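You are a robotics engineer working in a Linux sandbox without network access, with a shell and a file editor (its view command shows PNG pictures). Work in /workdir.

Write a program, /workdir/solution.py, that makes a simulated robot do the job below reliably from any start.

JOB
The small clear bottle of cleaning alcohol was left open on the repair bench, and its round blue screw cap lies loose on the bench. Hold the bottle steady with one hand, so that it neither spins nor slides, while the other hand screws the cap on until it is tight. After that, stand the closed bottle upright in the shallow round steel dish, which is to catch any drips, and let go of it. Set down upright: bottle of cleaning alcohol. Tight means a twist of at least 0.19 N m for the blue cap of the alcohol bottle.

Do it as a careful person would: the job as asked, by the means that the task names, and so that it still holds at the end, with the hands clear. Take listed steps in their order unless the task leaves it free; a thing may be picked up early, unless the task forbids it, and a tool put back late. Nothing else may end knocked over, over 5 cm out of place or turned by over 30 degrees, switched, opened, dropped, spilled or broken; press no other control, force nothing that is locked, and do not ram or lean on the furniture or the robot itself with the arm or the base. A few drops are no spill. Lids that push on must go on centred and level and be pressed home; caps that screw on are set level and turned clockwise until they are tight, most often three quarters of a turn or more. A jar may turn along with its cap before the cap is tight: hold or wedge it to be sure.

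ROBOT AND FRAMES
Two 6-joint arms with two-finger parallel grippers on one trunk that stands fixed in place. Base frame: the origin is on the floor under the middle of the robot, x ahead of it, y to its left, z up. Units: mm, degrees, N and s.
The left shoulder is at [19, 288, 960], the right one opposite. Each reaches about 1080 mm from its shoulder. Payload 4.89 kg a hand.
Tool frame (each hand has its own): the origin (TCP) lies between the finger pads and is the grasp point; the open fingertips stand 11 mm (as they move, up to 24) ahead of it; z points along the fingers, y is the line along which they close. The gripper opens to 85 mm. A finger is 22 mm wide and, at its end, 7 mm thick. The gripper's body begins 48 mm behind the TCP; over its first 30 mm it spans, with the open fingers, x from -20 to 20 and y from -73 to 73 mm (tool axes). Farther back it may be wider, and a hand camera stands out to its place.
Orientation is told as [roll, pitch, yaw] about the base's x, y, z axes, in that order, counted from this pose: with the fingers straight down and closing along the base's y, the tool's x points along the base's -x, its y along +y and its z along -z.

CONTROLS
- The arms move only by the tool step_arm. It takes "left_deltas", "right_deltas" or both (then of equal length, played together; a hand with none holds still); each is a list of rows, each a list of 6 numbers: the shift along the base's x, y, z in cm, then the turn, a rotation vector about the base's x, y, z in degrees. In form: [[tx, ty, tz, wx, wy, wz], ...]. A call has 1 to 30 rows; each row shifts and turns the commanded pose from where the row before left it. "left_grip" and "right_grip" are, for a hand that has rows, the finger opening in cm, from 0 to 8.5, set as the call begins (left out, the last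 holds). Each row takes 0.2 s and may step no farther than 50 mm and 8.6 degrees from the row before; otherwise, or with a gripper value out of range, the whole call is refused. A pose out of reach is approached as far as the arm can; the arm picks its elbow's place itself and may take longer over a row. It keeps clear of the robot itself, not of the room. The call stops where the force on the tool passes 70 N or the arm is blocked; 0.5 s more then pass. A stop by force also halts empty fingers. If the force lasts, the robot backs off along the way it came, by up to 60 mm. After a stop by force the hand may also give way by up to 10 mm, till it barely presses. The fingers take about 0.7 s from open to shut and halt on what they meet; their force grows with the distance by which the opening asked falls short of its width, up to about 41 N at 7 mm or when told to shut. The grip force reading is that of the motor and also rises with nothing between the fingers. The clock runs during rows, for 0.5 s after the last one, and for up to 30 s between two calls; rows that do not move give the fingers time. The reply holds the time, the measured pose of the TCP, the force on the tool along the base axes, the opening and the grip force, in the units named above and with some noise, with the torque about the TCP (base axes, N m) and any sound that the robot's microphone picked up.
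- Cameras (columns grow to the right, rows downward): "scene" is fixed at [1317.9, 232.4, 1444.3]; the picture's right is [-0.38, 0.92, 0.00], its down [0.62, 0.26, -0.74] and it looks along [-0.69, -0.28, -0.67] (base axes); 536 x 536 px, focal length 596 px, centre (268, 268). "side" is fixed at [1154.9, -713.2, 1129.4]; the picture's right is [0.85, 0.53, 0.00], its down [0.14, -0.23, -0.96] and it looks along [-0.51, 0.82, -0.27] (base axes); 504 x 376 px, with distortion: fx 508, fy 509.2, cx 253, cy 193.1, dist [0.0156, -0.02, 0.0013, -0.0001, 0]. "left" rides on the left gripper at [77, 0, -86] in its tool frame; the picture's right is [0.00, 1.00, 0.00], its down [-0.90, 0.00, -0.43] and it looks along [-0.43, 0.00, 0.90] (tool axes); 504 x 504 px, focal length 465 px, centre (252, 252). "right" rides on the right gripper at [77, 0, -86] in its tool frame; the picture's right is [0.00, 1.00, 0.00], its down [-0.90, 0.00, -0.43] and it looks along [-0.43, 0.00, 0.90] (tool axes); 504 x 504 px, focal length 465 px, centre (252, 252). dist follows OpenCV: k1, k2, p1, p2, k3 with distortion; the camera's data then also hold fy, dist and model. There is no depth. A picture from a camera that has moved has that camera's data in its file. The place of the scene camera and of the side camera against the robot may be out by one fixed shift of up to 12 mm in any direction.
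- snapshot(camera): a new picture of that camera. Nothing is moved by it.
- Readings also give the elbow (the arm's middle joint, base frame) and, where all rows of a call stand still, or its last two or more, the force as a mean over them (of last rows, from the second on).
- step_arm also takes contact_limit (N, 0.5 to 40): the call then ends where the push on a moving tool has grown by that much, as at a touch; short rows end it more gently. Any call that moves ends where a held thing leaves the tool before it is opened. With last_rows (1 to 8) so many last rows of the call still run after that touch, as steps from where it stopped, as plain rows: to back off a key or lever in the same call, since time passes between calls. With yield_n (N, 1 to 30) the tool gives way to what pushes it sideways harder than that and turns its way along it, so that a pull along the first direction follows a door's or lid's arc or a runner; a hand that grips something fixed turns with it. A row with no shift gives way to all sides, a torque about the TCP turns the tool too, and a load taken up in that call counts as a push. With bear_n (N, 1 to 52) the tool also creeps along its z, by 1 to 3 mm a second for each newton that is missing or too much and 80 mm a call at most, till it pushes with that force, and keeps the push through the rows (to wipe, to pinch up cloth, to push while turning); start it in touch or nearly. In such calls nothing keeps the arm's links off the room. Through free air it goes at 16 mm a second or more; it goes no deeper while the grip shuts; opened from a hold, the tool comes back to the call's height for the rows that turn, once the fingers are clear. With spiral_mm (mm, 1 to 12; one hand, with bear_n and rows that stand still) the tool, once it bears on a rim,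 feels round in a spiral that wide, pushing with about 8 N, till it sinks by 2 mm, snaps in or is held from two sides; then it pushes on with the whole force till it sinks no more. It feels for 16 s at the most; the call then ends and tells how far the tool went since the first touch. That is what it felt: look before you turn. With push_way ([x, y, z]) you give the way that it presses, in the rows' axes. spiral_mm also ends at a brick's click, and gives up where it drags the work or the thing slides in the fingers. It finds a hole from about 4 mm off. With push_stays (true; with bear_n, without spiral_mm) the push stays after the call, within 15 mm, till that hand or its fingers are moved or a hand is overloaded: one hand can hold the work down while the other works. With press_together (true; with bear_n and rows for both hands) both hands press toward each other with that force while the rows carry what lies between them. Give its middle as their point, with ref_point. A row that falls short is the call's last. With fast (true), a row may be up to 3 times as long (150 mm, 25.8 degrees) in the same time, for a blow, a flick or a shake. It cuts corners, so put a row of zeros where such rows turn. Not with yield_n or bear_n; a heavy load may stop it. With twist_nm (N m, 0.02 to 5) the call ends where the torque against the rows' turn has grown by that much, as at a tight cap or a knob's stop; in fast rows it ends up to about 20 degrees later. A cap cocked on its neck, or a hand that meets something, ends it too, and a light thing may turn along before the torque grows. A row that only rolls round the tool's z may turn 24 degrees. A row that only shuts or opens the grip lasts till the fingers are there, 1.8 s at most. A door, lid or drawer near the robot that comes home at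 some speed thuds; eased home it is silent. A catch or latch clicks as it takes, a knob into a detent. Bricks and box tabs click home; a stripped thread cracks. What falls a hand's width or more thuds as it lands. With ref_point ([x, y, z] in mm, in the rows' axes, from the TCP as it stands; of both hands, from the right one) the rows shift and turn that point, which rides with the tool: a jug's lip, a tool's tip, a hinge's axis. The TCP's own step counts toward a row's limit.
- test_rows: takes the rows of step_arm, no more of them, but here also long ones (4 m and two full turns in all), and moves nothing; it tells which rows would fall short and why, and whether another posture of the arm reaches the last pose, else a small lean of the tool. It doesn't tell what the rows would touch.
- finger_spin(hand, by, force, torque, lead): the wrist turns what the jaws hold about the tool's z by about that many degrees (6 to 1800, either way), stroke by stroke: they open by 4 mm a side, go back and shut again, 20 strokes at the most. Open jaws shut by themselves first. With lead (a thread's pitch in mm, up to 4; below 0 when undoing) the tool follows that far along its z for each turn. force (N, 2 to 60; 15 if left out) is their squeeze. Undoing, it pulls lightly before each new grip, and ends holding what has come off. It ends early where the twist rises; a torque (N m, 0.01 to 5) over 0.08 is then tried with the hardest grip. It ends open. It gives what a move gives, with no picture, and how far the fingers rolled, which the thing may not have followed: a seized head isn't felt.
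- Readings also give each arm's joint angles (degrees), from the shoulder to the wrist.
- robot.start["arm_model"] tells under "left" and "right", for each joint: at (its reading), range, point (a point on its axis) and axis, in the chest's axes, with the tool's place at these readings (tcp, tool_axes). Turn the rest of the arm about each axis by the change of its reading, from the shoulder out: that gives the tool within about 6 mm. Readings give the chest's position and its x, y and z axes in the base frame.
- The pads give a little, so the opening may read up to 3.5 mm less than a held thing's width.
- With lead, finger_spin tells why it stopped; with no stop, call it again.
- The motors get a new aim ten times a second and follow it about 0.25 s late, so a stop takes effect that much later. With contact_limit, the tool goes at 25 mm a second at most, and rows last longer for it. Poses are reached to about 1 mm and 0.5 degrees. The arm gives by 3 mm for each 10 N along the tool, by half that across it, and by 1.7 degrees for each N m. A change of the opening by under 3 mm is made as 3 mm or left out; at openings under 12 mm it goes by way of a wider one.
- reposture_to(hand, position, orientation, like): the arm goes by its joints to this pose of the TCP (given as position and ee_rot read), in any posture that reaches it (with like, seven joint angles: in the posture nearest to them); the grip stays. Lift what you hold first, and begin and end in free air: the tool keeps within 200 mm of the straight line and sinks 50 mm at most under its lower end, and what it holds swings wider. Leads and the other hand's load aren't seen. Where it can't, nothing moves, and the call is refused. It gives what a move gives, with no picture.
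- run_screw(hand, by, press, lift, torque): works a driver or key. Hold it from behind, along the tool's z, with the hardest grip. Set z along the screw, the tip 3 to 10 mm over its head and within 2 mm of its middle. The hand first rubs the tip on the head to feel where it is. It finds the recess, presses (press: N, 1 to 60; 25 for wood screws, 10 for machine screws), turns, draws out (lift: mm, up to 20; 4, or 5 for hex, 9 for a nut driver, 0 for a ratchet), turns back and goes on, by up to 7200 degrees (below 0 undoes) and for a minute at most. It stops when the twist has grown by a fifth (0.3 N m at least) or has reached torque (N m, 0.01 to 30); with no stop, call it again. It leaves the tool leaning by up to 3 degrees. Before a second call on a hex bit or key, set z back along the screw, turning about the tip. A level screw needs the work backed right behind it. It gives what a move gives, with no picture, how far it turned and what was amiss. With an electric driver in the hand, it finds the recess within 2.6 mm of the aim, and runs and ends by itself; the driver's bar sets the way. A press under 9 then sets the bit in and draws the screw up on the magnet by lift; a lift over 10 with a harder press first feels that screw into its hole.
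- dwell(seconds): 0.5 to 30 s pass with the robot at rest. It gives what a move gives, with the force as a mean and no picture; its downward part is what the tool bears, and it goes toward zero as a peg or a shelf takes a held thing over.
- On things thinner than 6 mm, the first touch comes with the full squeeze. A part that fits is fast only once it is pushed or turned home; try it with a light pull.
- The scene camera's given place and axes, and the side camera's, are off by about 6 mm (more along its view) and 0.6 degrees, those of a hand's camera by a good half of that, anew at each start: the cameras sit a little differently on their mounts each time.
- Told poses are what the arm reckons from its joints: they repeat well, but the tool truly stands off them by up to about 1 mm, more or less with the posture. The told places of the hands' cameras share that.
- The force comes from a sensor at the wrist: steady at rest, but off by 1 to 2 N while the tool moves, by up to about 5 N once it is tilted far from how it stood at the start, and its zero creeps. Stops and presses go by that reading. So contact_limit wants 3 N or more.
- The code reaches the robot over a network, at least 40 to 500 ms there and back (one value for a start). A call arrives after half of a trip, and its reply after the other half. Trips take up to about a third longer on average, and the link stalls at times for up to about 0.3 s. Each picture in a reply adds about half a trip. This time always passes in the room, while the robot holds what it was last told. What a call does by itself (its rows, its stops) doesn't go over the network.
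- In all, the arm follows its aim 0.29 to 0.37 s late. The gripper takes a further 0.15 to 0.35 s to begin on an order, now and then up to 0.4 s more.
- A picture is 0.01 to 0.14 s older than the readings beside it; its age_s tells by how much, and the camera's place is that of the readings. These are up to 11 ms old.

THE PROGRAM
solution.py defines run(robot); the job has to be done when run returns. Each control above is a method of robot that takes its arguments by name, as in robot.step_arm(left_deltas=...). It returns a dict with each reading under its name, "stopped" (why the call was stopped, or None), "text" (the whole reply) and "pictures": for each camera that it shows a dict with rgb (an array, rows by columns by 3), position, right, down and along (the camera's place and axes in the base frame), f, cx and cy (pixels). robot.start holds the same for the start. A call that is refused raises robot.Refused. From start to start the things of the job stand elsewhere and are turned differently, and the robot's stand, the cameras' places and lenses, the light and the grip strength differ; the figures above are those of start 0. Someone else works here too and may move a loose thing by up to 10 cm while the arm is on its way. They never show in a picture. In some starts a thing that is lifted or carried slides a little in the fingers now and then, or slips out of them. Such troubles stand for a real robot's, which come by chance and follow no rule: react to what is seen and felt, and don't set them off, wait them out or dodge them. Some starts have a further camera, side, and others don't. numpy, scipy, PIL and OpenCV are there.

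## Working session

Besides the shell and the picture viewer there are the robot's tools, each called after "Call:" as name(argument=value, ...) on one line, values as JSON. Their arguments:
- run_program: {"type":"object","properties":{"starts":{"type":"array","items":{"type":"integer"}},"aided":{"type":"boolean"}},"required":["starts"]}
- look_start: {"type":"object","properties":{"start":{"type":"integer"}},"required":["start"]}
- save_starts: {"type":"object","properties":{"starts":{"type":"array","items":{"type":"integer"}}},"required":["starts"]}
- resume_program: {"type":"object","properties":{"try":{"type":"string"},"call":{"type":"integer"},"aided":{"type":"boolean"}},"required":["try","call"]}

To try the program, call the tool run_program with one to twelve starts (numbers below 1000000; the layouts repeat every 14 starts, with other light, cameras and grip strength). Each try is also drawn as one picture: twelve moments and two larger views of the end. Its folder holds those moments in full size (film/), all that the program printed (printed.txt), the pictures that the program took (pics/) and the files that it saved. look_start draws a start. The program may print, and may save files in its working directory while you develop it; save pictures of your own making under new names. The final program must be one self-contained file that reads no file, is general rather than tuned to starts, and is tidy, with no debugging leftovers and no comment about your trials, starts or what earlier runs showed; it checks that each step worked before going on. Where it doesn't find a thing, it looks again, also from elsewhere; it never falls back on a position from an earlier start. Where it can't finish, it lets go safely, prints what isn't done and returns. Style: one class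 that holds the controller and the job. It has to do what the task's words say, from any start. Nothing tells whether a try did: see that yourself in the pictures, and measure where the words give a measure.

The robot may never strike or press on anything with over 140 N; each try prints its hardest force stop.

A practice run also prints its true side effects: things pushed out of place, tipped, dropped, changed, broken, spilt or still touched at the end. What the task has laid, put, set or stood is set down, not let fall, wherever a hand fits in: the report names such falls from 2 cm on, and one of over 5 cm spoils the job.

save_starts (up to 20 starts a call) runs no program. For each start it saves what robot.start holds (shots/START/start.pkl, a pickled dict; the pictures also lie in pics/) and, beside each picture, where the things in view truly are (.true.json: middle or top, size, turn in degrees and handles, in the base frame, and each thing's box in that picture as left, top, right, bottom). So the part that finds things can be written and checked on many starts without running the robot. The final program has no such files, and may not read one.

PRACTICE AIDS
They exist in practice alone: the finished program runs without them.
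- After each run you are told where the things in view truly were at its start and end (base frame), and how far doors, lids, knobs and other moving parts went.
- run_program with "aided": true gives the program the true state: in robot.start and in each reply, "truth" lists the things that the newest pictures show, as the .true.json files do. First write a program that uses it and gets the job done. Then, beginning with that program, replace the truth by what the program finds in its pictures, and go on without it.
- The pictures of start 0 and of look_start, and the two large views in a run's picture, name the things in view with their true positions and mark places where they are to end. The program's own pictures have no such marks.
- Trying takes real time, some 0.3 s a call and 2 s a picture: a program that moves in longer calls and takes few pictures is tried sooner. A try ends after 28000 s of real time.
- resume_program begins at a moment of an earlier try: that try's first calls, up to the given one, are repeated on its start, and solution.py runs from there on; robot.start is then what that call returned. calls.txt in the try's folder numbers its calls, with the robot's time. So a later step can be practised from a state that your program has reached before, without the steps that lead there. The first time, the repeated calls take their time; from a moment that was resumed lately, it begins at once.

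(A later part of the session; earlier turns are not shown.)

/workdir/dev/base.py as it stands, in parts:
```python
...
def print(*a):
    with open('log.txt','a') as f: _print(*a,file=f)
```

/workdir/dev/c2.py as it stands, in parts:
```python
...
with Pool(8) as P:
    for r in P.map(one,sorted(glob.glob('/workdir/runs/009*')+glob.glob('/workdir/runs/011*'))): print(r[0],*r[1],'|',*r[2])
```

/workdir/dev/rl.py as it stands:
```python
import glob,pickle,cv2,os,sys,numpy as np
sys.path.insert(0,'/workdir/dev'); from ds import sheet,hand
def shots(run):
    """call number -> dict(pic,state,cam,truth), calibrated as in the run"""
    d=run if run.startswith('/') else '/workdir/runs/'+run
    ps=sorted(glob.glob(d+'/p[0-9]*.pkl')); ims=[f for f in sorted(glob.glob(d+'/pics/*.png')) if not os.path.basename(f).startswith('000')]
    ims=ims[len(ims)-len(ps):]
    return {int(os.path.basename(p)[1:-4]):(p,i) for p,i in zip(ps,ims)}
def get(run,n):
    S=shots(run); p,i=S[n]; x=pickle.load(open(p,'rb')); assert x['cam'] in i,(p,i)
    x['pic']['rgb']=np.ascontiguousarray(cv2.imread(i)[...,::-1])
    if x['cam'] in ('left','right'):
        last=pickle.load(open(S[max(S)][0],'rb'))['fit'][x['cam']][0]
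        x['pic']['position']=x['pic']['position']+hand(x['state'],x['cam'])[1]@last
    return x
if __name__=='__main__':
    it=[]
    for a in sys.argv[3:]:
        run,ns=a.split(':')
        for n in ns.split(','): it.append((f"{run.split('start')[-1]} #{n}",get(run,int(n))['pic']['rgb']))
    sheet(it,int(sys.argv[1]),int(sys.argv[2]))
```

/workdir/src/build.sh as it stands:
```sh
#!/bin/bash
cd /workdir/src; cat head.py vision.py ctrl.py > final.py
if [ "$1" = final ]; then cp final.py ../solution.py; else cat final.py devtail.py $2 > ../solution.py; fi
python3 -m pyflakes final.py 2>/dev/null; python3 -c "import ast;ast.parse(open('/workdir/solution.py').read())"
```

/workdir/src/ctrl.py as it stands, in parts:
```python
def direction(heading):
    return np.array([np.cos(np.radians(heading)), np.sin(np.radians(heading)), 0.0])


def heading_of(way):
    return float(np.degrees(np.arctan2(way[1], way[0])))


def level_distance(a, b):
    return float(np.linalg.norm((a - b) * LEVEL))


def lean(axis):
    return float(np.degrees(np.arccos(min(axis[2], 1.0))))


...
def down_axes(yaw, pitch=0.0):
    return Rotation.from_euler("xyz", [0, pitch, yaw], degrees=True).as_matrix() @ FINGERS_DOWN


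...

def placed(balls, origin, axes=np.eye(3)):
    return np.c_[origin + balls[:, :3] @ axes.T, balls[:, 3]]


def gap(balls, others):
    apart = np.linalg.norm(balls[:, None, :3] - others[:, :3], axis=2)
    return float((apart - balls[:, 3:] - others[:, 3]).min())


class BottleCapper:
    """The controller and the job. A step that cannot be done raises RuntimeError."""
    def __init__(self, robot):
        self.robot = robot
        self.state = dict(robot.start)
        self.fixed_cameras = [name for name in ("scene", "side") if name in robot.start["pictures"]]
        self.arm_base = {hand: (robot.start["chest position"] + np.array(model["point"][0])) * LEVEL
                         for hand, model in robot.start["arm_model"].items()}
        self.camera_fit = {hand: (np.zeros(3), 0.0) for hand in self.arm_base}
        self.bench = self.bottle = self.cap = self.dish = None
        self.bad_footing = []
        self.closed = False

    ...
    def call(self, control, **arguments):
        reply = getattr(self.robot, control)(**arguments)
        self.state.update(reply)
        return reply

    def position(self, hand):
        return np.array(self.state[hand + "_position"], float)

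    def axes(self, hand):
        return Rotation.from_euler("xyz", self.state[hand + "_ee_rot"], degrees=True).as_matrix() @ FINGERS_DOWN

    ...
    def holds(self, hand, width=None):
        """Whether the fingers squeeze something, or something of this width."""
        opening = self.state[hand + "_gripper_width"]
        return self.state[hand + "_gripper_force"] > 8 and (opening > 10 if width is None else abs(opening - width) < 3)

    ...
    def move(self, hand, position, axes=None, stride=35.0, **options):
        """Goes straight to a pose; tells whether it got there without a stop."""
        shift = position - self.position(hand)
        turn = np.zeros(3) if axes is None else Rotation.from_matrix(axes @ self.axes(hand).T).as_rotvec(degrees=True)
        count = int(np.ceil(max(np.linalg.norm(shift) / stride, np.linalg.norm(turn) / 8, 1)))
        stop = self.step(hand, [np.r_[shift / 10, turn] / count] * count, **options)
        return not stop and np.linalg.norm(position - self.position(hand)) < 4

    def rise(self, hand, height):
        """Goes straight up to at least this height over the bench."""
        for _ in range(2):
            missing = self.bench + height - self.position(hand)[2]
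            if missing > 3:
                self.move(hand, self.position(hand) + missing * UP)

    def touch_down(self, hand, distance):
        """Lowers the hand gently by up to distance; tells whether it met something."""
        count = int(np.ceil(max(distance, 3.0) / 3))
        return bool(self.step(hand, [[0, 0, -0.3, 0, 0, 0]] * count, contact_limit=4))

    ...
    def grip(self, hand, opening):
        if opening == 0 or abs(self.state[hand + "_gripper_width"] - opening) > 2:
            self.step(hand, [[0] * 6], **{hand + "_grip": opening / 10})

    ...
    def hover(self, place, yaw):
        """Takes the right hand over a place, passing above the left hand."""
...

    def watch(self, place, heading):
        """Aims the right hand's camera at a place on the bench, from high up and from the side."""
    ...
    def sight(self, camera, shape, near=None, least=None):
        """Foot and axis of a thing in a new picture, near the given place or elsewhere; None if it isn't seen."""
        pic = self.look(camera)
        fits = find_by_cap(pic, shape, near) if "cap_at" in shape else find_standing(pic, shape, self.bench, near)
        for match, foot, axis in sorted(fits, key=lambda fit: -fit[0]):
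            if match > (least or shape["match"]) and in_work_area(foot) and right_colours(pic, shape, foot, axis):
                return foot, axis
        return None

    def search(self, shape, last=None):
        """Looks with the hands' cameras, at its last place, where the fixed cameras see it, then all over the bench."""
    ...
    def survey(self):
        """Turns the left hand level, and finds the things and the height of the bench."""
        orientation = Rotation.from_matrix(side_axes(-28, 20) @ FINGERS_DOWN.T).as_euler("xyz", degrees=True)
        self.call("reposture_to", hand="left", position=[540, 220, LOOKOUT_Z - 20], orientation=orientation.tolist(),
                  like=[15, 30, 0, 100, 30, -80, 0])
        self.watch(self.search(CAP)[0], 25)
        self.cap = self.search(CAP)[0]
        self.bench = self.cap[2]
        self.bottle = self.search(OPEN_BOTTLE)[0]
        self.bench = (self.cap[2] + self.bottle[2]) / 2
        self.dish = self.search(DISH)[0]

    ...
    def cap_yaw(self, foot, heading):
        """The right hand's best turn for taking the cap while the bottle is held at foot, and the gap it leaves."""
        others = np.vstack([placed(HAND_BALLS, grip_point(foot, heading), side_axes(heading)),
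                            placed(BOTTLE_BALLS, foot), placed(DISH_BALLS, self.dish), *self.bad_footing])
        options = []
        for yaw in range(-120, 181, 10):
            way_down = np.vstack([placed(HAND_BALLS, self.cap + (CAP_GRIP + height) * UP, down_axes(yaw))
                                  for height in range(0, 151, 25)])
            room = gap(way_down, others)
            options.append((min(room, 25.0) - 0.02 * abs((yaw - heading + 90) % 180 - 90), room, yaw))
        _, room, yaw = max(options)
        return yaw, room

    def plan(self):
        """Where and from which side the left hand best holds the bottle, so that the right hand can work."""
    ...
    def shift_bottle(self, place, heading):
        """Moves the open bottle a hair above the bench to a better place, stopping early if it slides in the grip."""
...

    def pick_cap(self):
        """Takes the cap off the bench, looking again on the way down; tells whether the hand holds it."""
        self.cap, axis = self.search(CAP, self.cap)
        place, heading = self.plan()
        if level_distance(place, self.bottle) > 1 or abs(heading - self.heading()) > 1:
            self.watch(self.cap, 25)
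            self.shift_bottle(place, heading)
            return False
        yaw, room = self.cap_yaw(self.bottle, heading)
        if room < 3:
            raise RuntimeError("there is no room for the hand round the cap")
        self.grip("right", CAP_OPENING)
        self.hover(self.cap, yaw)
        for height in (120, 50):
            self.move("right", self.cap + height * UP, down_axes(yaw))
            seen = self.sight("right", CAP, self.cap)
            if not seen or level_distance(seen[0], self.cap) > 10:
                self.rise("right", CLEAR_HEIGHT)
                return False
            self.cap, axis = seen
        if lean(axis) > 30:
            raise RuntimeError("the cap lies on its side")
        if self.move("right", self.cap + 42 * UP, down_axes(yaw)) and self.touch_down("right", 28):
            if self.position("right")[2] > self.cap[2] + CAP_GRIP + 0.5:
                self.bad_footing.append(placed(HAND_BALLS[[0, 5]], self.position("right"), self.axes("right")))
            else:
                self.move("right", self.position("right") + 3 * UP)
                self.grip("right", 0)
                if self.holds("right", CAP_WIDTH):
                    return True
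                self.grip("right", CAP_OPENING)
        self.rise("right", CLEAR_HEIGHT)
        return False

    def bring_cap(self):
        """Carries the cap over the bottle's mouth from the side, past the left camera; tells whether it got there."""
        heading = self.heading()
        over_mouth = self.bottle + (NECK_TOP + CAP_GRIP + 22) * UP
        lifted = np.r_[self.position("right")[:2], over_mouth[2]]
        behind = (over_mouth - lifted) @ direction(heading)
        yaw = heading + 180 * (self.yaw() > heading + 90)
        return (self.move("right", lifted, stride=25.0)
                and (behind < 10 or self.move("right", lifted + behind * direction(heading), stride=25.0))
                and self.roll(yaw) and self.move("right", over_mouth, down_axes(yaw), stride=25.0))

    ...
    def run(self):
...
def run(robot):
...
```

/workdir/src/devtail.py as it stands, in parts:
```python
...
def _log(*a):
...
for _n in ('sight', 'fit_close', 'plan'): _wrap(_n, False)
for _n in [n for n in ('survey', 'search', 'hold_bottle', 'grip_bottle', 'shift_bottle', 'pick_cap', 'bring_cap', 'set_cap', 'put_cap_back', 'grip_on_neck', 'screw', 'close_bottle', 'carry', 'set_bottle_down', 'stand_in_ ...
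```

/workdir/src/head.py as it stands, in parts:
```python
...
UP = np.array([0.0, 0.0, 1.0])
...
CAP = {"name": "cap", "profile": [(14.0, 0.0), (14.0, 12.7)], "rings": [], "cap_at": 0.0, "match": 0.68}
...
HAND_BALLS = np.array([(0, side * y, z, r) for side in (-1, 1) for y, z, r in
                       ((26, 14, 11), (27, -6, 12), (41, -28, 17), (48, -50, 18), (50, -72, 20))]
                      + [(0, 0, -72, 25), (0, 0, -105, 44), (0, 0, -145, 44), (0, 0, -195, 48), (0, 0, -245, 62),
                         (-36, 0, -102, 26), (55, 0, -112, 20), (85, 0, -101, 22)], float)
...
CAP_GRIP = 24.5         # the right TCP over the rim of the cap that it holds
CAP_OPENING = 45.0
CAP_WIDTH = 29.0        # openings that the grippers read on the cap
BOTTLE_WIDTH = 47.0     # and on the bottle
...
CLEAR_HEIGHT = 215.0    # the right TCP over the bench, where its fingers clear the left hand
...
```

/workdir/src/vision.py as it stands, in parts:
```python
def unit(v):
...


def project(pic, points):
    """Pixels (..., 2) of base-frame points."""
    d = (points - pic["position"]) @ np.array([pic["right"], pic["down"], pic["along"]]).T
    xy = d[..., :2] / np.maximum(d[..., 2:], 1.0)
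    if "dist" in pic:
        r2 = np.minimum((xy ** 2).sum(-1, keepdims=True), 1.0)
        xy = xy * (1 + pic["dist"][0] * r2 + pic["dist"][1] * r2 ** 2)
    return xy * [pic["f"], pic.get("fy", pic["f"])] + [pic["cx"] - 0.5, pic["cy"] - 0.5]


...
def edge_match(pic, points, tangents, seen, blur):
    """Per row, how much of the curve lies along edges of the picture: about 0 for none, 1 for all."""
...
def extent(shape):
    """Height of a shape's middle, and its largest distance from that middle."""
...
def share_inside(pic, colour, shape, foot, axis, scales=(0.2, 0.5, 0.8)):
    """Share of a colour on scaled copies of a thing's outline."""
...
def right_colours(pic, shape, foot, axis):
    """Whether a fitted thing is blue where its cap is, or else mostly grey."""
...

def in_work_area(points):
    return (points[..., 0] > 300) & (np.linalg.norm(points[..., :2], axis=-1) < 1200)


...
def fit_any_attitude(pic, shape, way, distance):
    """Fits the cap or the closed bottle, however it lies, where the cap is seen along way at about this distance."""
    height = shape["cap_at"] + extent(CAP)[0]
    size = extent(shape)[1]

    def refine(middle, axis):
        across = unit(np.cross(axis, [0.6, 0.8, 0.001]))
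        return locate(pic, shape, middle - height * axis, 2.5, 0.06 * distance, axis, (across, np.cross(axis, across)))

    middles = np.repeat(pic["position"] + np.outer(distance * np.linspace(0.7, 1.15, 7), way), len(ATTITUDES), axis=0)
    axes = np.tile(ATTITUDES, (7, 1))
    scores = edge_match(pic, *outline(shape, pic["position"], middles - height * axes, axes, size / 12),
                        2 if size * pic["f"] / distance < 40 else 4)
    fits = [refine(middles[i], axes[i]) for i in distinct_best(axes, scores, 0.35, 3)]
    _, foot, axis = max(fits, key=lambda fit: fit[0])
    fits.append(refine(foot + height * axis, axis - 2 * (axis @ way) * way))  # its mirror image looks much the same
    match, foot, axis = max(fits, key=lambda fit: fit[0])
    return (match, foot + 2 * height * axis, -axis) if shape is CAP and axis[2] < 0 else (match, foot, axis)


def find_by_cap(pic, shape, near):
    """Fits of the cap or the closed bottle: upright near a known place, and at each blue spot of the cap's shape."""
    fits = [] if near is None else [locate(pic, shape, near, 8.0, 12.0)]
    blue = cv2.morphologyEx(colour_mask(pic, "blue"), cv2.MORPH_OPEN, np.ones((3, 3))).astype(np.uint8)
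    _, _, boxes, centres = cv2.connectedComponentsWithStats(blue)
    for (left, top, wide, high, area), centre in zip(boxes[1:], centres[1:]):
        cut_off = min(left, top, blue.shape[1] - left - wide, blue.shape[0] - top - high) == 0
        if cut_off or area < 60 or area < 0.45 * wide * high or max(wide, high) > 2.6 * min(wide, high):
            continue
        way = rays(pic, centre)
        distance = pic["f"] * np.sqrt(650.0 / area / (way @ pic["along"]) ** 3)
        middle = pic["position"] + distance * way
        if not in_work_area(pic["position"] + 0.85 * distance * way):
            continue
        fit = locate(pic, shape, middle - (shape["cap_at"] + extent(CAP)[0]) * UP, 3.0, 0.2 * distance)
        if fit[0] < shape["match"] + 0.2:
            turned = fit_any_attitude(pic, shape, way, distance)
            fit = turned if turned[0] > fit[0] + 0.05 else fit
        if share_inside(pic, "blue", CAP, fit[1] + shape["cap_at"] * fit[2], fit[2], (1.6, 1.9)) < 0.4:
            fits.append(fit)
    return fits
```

```bash
cd /workdir; sed -n '/READY/,$p' runs/014_start8/log.txt | grep "READY\|TIPPED\|ok\|sight\|truth\|stopped\| w [23]" | sed 's/bot.*blu/blu/; s/ Tz [-0-9.]*//; s/stopped in row.*hand): //' | uniq | cut -c1-150; python3 dev/rl.py 4 330 014_start8:$(grep -A100 TIPPED runs/014_start8/log.txt | grep -o "#[0-9]*" | tr -d '#' | head -12 | paste -sd,)
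```

```text
 READY 18
   truth blu[670, -75, 766]/0
 ok True [10.5, 52.4, 0.0, 64.2, 88.4, 68.4, -144.9]
   24 t=31.6 r [677.5, -78.9, 784.7] [0.3, -35.0, 149.9] w 45.1 0.1 F [-0.8, 0.2, 1.6] the force on the tool changed by as much as was asked; the comm
   26 t=34.3 r [677.9, -78.7, 786.6] [0.4, -34.9, 149.8] w 30.4 20.0 F [-1.2, 0.4, 0.7] 
   27 t=35.6 r [677.2, -78.8, 800.8] [0.4, -34.9, 149.8] w 30.4 20.1 F [-0.6, 0.6, 0.5] 
   28 t=38.9 r [677.0, -78.8, 801.2] [-0.3, 55.1, 149.8] w 30.4 20.2 F [-0.5, -0.7, -0.8] 
 ok True [32.3, 51.6, 0.0, 98.6, 184.1, 136.5, -132.6]
   29 t=41.1 r [677.0, -79.0, 783.8] [-0.3, 55.0, 149.8] w 30.4 19.5 F [-0.1, -0.6, 0.6] the force on the tool changed by as much as was asked; the co
 TIPPED 33
   truth blu[696, -86, 774]/90
 . sight(right, cap) = ([701.6 -87.3 773.3], [-0.9  0.5  0. ])  #34  0.44 0.85 0.59 0.67 0.71
   truth blu[696, -86, 774]/90
 . sight(right, cap) = ([701.1 -87.7 773.7], [-0.9  0.5  0. ])  #36  0.45 0.56 0.85 0.73 0.65
   truth blu[696, -86, 774]/90
 . sight(right, cap) = ([691.5 -82.5 774.2], [ 0.9 -0.5  0. ])  #39  0.42 0.83 0.70 0.61 0.60
   truth blu[696, -86, 774]/90
 . sight(right, cap) = ([693.9 -84.4 767.7], [ 0.9 -0.5  0.1])  #42  0.53 0.79 0.76 0.47 0.79
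 ok True [8.9, 55.9, 0.0, 57.1, 84.4, 69.0, -146.5]
   47 t=71.8 r [710.5, -94.7, 784.4] [0.1, -35.0, 149.9] w 45.1 0.0 F [-1.3, 0.3, 2.1] the force on the tool changed by as much as was asked; the comm
   49 t=74.7 r [710.4, -94.4, 786.6] [0.1, -34.9, 149.9] w 28.4 19.5 F [-0.9, 0.9, 0.4] 
   50 t=76.0 r [710.3, -94.7, 800.9] [0.1, -34.9, 149.9] w 28.4 20.3 F [-0.9, 0.4, 0.5] 
   51 t=79.5 r [710.2, -94.4, 801.2] [0.1, 54.8, 150.3] w 28.4 20.4 F [-0.2, -1.1, -0.1] 
 ok True [29.4, 52.9, 0.0, 95.5, 184.3, 134.6, -135.9]
   52 t=81.9 r [709.9, -94.6, 783.9] [0.1, 54.8, 150.3] w 28.4 20.0 F [0.5, -0.9, 0.9] the force on the tool changed by as much as was asked; the comm
 TIPPED 56
   truth blu[719, -100, 766]/180
 . sight(right, cap) = ([719.6 -98.6 759.6], [0. 0. 1.])  #57  0.91
   truth blu[719, -100, 766]/180
 . sight(right, cap) = ([718.9 -99.1 759.5], [0. 0. 1.])  #59  0.91
   truth blu[719, -100, 766]/180
 . sight(right, cap) = ([720.6 -99.5 759.6], [0. 0. 1.])  #62  0.91
   truth blu[719, -100, 766]/180
 . sight(right, cap) = ([ 720.  -102.2  762.2], [0. 0. 1.])  #65  0.90
 ok True [29.2, 53.4, 0.0, 95.4, 185.2, 134.5, -136.3]
   70 t=105.5 r [712.1, -95.7, 782.0] [-0.1, 55.0, 150.2] w 44.9 0.1 F [0.3, -1.3, 0.9] the force on the tool changed by as much as was asked; the com
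   72 t=108.2 r [712.1, -95.7, 784.1] [-0.1, 55.0, 150.1] w 28.4 19.3 F [-0.6, -0.9, -0.6] 
   73 t=109.5 r [712.1, -95.7, 798.7] [-0.1, 55.0, 150.1] w 28.4 19.5 F [-0.5, -1.2, -0.4] 
   74 t=112.8 r [712.3, -96.0, 798.8] [0.2, -34.8, 149.6] w 28.4 20.0 F [-1.1, 0.5, 0.6] 
 ok True [8.8, 56.0, 0.0, 56.8, 84.4, 69.0, -146.3]
   75 t=114.8 r [712.2, -96.2, 786.2] [0.2, -34.7, 149.7] w 28.4 20.3 F [-0.8, 0.5, 1.9] the force on the tool changed by as much as was asked; the co
 TIPPED 79
   truth blu[698, -88, 774]/90
 . sight(right, cap) = ([704.  -90.  774.1], [-0.9  0.5  0. ])  #80  0.44 0.85 0.60 0.67 0.71
   truth blu[698, -88, 774]/90
 . sight(right, cap) = ([702.9 -89.9 773.5], [-0.9  0.5  0. ])  #82  0.46 0.56 0.84 0.73 0.64
   truth blu[698, -88, 774]/90
 . sight(right, cap) = ([693.6 -84.4 773.5], [ 0.9 -0.5  0. ])  #85  0.42 0.82 0.69 0.69 0.61
   truth blu[698, -88, 774]/90
 . sight(right, cap) = ([696.1 -86.3 767.7], [ 0.8 -0.5  0.1])  #88  0.53 0.79 0.75 0.50 0.79
 ok True [31.9, 52.2, 0.0, 97.6, 183.7, 136.4, -133.0]
   93 t=146.2 r [683.9, -80.5, 782.2] [0.2, 55.1, 150.1] w 44.9 0.0 F [0.2, -1.1, 0.7] the force on the tool changed by as much as was asked; the comm
   95 t=149.1 r [684.1, -80.4, 784.2] [0.1, 55.3, 150.1] w 28.8 19.8 F [0.2, -1.0, -0.4] 
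   96 t=150.4 r [684.1, -80.5, 798.2] [0.1, 55.3, 150.1] w 28.8 20.1 F [0.1, -1.0, -0.7] 
   97 t=153.9 r [684.0, -80.3, 798.7] [-0.3, -35.0, 150.0] w 28.4 19.8 F [-0.8, 0.3, 0.6] 
 ok True [10.1, 52.9, 0.0, 63.2, 88.1, 68.0, -145.3]
   98 t=155.8 r [684.0, -80.0, 786.1] [-0.3, -35.0, 149.9] w 28.4 19.8 F [-0.8, 1.3, 2.2] the force on the tool changed by as much as was asked; the c
 TIPPED 102
   truth blu[676, -75, 766]/0
 . sight(right, cap) = ([676.  -73.9 759.7], [0. 0. 1.])  #103  0.91
   truth blu[676, -75, 766]/0
 . sight(right, cap) = ([675.2 -74.3 759.4], [0. 0. 1.])  #105  0.91
   truth blu[676, -75, 766]/0
 . sight(right, cap) = ([676.9 -75.  759.1], [0. 0. 1.])  #108  0.92
   truth blu[676, -75, 766]/0
 . sight(right, cap) = ([676.9 -77.3 760.2], [0. 0. 1.])  #111  0.91
```

View /workdir/dev/t.png

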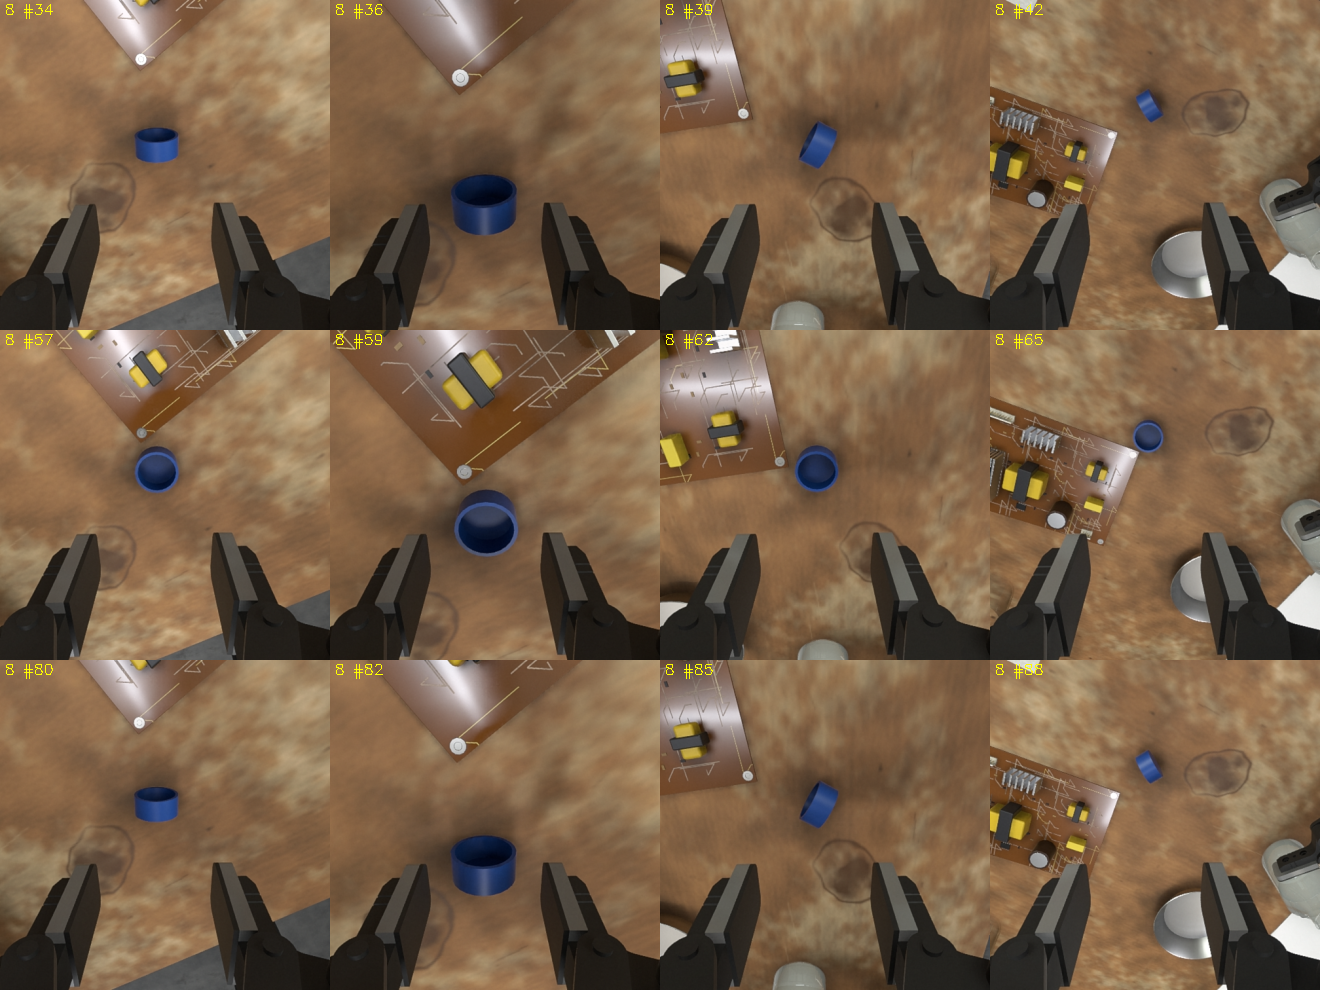

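```bash
cd /workdir; cat src/head.py src/vision.py > dev/v2.py; cat > dev/c6.py <<'E'
from c3 import *
def ring(pic,foot,axis,r):
    mid=foot+6.35*axis; n=axis*np.sign(axis@(pic['position']-mid)); e1=unit(np.cross(n,[.6,.8,.001])); e2=np.cross(n,e1)
    a=np.linspace(0,2*np.pi,48,endpoint=False)[:,None]
    return float(edge_match(pic,(mid+6.35*n+r*(np.cos(a)*e1+np.sin(a)*e2))[None],(np.cos(a)*e2-np.sin(a)*e1)[None],1.0,1)[0]), round(float(n@unit(pic['position']-mid)),2)
def show(run,ns):
  for n in ns:
    pic=get(run,n)['pic']; m,f,a=max(find_by_cap(pic,CAP,None),key=lambda f:f[0])
    print(run[-7:],n,f'{m:.2f}',*[f'{ring(pic,f,a,r)[0]:5.2f}' for r in (11,11.5,11.8,12.1,12.4)],ring(pic,f,a,12)[1],f"{share_inside(pic,'bluish',CAP,f,a):.2f}")
show('014_start8',(34,36,39,42,57,59,62,65,103,105,108,111))
for d in sorted(glob.glob('/workdir/runs/011*'))[:9]:
    ns=[int(m.group(1)) for l in open(d+'/log.txt') if (m:=re.search(r'sight\(right, cap, \[.*#(\d+)',l))][1:3]; show(d,ns)
E
cd dev; python3 c6.py
```

```text
_start8 34 0.85  0.29  0.46  0.56  0.65  0.71 0.36 1.00
_start8 36 0.85  0.04  0.27  0.49  0.67  0.67 0.53 1.00
_start8 39 0.83  0.72  0.77  0.79  0.81  0.82 0.16 1.00
_start8 42 0.79  0.90  0.90  0.89  0.88  0.87 0.04 1.00
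_start8 57 0.91  0.18  0.53  0.78  0.90  0.76 0.94 1.00
_start8 59 0.91  0.03  0.23  0.56  0.88  0.84 0.86 1.00
_start8 62 0.91  0.21  0.53  0.78  0.87  0.72 0.93 1.00
_start8 65 0.90  0.50  0.78  0.82  0.72  0.56 0.97 1.00
_start8 103 0.91 -0.00  0.00  0.01  0.03  0.09 0.94 1.00
_start8 105 0.91 -0.01 -0.01 -0.00  0.01  0.02 0.86 1.00
_start8 108 0.92  0.00 -0.00  0.00  0.03  0.09 0.94 1.00
_start8 111 0.91  0.01  0.05  0.09  0.15  0.25 0.97 1.00
start30 40 0.90  0.20  0.31  0.38  0.47  0.56 0.76 1.00
start30 45 0.92  0.01  0.00  0.01  0.03  0.09 0.94 1.00
start31 23 0.92  0.00  0.00  0.01  0.04  0.10 0.93 1.00
start31 25 0.91  0.02  0.03  0.02  0.01  0.01 0.85 1.00
start32 23 0.92 -0.00  0.00  0.01  0.03  0.09 0.93 1.00
start32 25 0.90 -0.02 -0.00  0.00  0.01  0.02 0.86 1.00
start33 37 0.92  0.01  0.00  0.01  0.03  0.08 0.92 1.00
start33 39 0.91  0.04  0.04  0.05  0.03  0.01 0.86 1.00
start34 24 0.91 -0.00  0.00  0.00  0.02  0.06 0.94 1.00
start34 26 0.90  0.03  0.03  0.03  0.03  0.03 0.87 1.00
start35 23 0.92 -0.00 -0.00  0.00  0.03  0.09 0.93 1.00
start35 25 0.90 -0.00  0.02  0.02  0.02  0.02 0.85 1.00
start36 23 0.91  0.01  0.00  0.01  0.04  0.10 0.93 1.00
start36 25 0.91  0.01  0.01  0.01  0.01  0.01 0.86 1.00
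start37 45 0.90  0.21  0.32  0.40  0.48  0.57 0.77 1.00
start37 74 0.90  0.20  0.30  0.37  0.46  0.54 0.77 1.00
start38 24 0.91 -0.00  0.00  0.01  0.04  0.10 0.92 0.99
start38 26 0.91 -0.01 -0.01 -0.01 -0.01  0.00 0.86 0.96
```

```bash
cd /workdir; python3 - <<'E'
p='src/vision.py'; s=open(p).read()
s=s.replace('''def in_work_area(points):''','''def orient_cap(pic, foot, axis):
    """The cap's rim and its axis from rim to top: the end that faces a near camera is open if it shows an inner ring."""
    middle = foot + CAP_MIDDLE * axis
    facing = axis * np.sign(axis @ (pic["position"] - middle))
    around = Rotation.from_rotvec(np.outer(np.radians(range(0, 360, 8)), facing)).apply(unit(np.cross(facing, pic["down"])))
    ring = middle + CAP_MIDDLE * facing + 12.2 * around
    axis = -facing if edge_match(pic, ring[None], np.cross(facing, around)[None], 1.0, 1)[0] > 0.4 else facing
    return middle - CAP_MIDDLE * axis, axis


def in_work_area(points):''')
s=s.replace('''    height = shape["cap_at"] + extent(CAP)[0]
''','''    height = shape["cap_at"] + CAP_MIDDLE
''').replace('''(shape["cap_at"] + extent(CAP)[0]) * UP''','''(shape["cap_at"] + CAP_MIDDLE) * UP''')
s=s.replace('''    match, foot, axis = max(fits, key=lambda fit: fit[0])
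    return (match, foot + 2 * height * axis, -axis) if shape is CAP and axis[2] < 0 else (match, foot, axis)
''','''    return max(fits, key=lambda fit: fit[0])
''')
open(p,'w').write(s)

p='src/head.py'; s=open(p).read()
s=s.replace('''CAP_OPENING = 45.0
''','''CAP_MIDDLE = 6.35       # over its rim
CAP_OPENING = 45.0
TIPPING = (-35, 55)     # the right hand's leans for giving the cap a quarter turn
''')
open(p,'w').write(s)

p='src/ctrl.py'; s=open(p).read()
s=s.replace('''        self.bad_footing = []
''','''        self.cap_axis = UP
        self.bad_footing = []
''')
s=s.replace('''            if match > (least or shape["match"]) and in_work_area(foot) and right_colours(pic, shape, foot, axis):
                return foot, axis
''','''            if match > (least or shape["match"]) and in_work_area(foot) and right_colours(pic, shape, foot, axis):
                return orient_cap(pic, foot, axis) if shape is CAP else (foot, axis)
''')
s=s.replace('''        self.watch(self.search(CAP)[0], 25)
        self.cap = self.search(CAP)[0]
''','''        self.watch(self.search(CAP)[0], 25)
        self.cap = cap_place(*self.search(CAP))
''')
s=s.replace('''def placed(balls,''','''def cap_place(rim, axis):
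    """Where the rim of an upright cap would be that has the same middle."""
    return rim + CAP_MIDDLE * (axis - UP)


def placed(balls,''')
old=s[s.index('        options = []\n        for yaw in range(-120, 181, 10):'):s.index('        _, room, yaw = max(options)')]
new='''        pitches = (0,) if lean(self.cap_axis) < 30 else (0, *TIPPING)
        way_down = np.vstack([placed(HAND_BALLS, (CAP_GRIP + height) * UP, down_axes(0, pitch))
                              for pitch in pitches for height in range(0, 151, 25)])
        on_side = 30 <= lean(self.cap_axis) <= 150
        options = []
        for yaw in np.arange((heading_of(self.cap_axis) + 120) % 180 - 120, 181, 180) if on_side else range(-120, 181, 10):
            room = gap(placed(way_down, self.cap, Rotation.from_rotvec(yaw * UP, degrees=True).as_matrix()), others)
            options.append((min(room, 25.0) - 0.02 * abs((yaw - heading + 90) % 180 - 90), room, yaw))
'''
s=s.replace(old,new)
s=s.replace('''np.arccos(min(axis[2], 1.0))''','''np.arccos(np.clip(axis[2], -1.0, 1.0))''')
old=s[s.index('    def pick_cap(self):'):s.index('    def bring_cap(self):')]
new='''    def pick_cap(self):
        """Takes the cap off the bench, or does the next thing that this needs; tells whether the hand holds it."""
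        self.cap = cap_place(*self.search(CAP, self.cap))
        place, heading = self.plan()
        if level_distance(place, self.bottle) > 1 or abs(heading - self.heading()) > 1:
            self.watch(self.cap, 25)
            self.shift_bottle(place, heading)
            return False
        yaw, room = self.cap_yaw(self.bottle, heading)
        if room < 3:
            raise RuntimeError("there is no room for the hand round the cap")
        self.grip("right", CAP_OPENING)
        if self.approach_cap(yaw):
            if lean(self.cap_axis) >= 30:
                self.tip_cap(yaw)
            elif self.grip_cap(yaw):
                return True
        self.rise("right", CLEAR_HEIGHT)
        return False

    def approach_cap(self, yaw):
        """Comes down over the cap, looking again on the way; tells whether it lies where and how it was expected."""
        self.hover(self.cap, yaw)
        for height in (120, 50):
            self.move("right", self.cap + height * UP, down_axes(yaw))
            seen = self.sight("right", CAP, self.cap)
            if not seen or level_distance(cap_place(*seen), self.cap) > 10:
                return False
            self.cap = cap_place(*seen)
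        expected, self.cap_axis = self.cap_axis, seen[1]
        return abs(expected @ self.cap_axis) > 0.95 and abs(lean(expected) - lean(self.cap_axis)) < 30

    def grip_cap(self, yaw):
        """Feels for the bench with the fingertips on either side of the cap, and shuts them just above it."""
        if not (self.move("right", self.cap + 42 * UP, down_axes(yaw)) and self.touch_down("right", 28)):
            return False
        if self.position("right")[2] > self.cap[2] + CAP_GRIP + 0.5:
            self.bad_footing.append(placed(HAND_BALLS[[0, 5]], self.position("right"), self.axes("right")))
            return False
        self.move("right", self.position("right") + 3 * UP)
        self.grip("right", 0)
        if not self.holds("right", CAP_WIDTH):
            self.grip("right", CAP_OPENING)
        return self.holds("right")

    def tip_cap(self, yaw):
        """Gives the cap a quarter turn: the hand takes it leaning one way and sets it down leaning the other."""
        sense = -1 if self.cap_axis @ direction(yaw) > 0.5 else 1
        taking, leaving = (down_axes(yaw, pitch) for pitch in TIPPING[::sense])
        way = sense * direction(yaw)
        # The cap is taken so far to one side of the pads that it reaches below them after the turn.
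        over = self.cap + 40 * UP - (8.0 if lean(self.cap_axis) > 150 else 16.0) * way
        if (self.move("right", over + 50 * UP, taking) and self.move("right", over, taking)
                and self.touch_down("right", 36)):
            self.move("right", self.position("right") + 2.5 * UP)
            self.grip("right", 0)
            if self.move("right", over, stride=7.0) and self.move("right", over + 28 * way, leaving):
                self.cap_axis = leaving @ taking.T @ self.cap_axis
            self.touch_down("right", 32)
            self.grip("right", CAP_OPENING)
        self.rise("right", 90)
        self.move("right", self.position("right") + 40 * UP, down_axes(yaw))

'''
s=s.replace(old,new)
open(p,'w').write(s)
E
sed -i "s/'turn_cap_over', /'tip_cap', 'approach_cap', 'grip_cap', /" src/devtail.py
cat > src/inj4.py <<'E'


# ---- dev: the cap is let go once on its way over the bottle's shoulder ----
_bring = BottleCapper.bring_cap
_drops = [1]
def bring_cap(self):
    ok = _bring(self)
    if ok and _drops[0]:
        _drops[0] -= 1
        rng = np.random.default_rng(int(self.robot.start['right_position'][0] * 10 + self.robot.start['pictures']['scene']['position'][0] * 10))
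        off = rng.uniform(7, 34)
        _log('DROP', off)
        self.move('right', self.position('right') + off * direction(self.heading() - 90))
        self.grip('right', 40); self.grip('right', 0); self.call('dwell', seconds=1.0)
        return False
    return ok
BottleCapper.bring_cap = bring_cap
E
cd src; ./build.sh dev inj4.py
```

```text
(no output)
```

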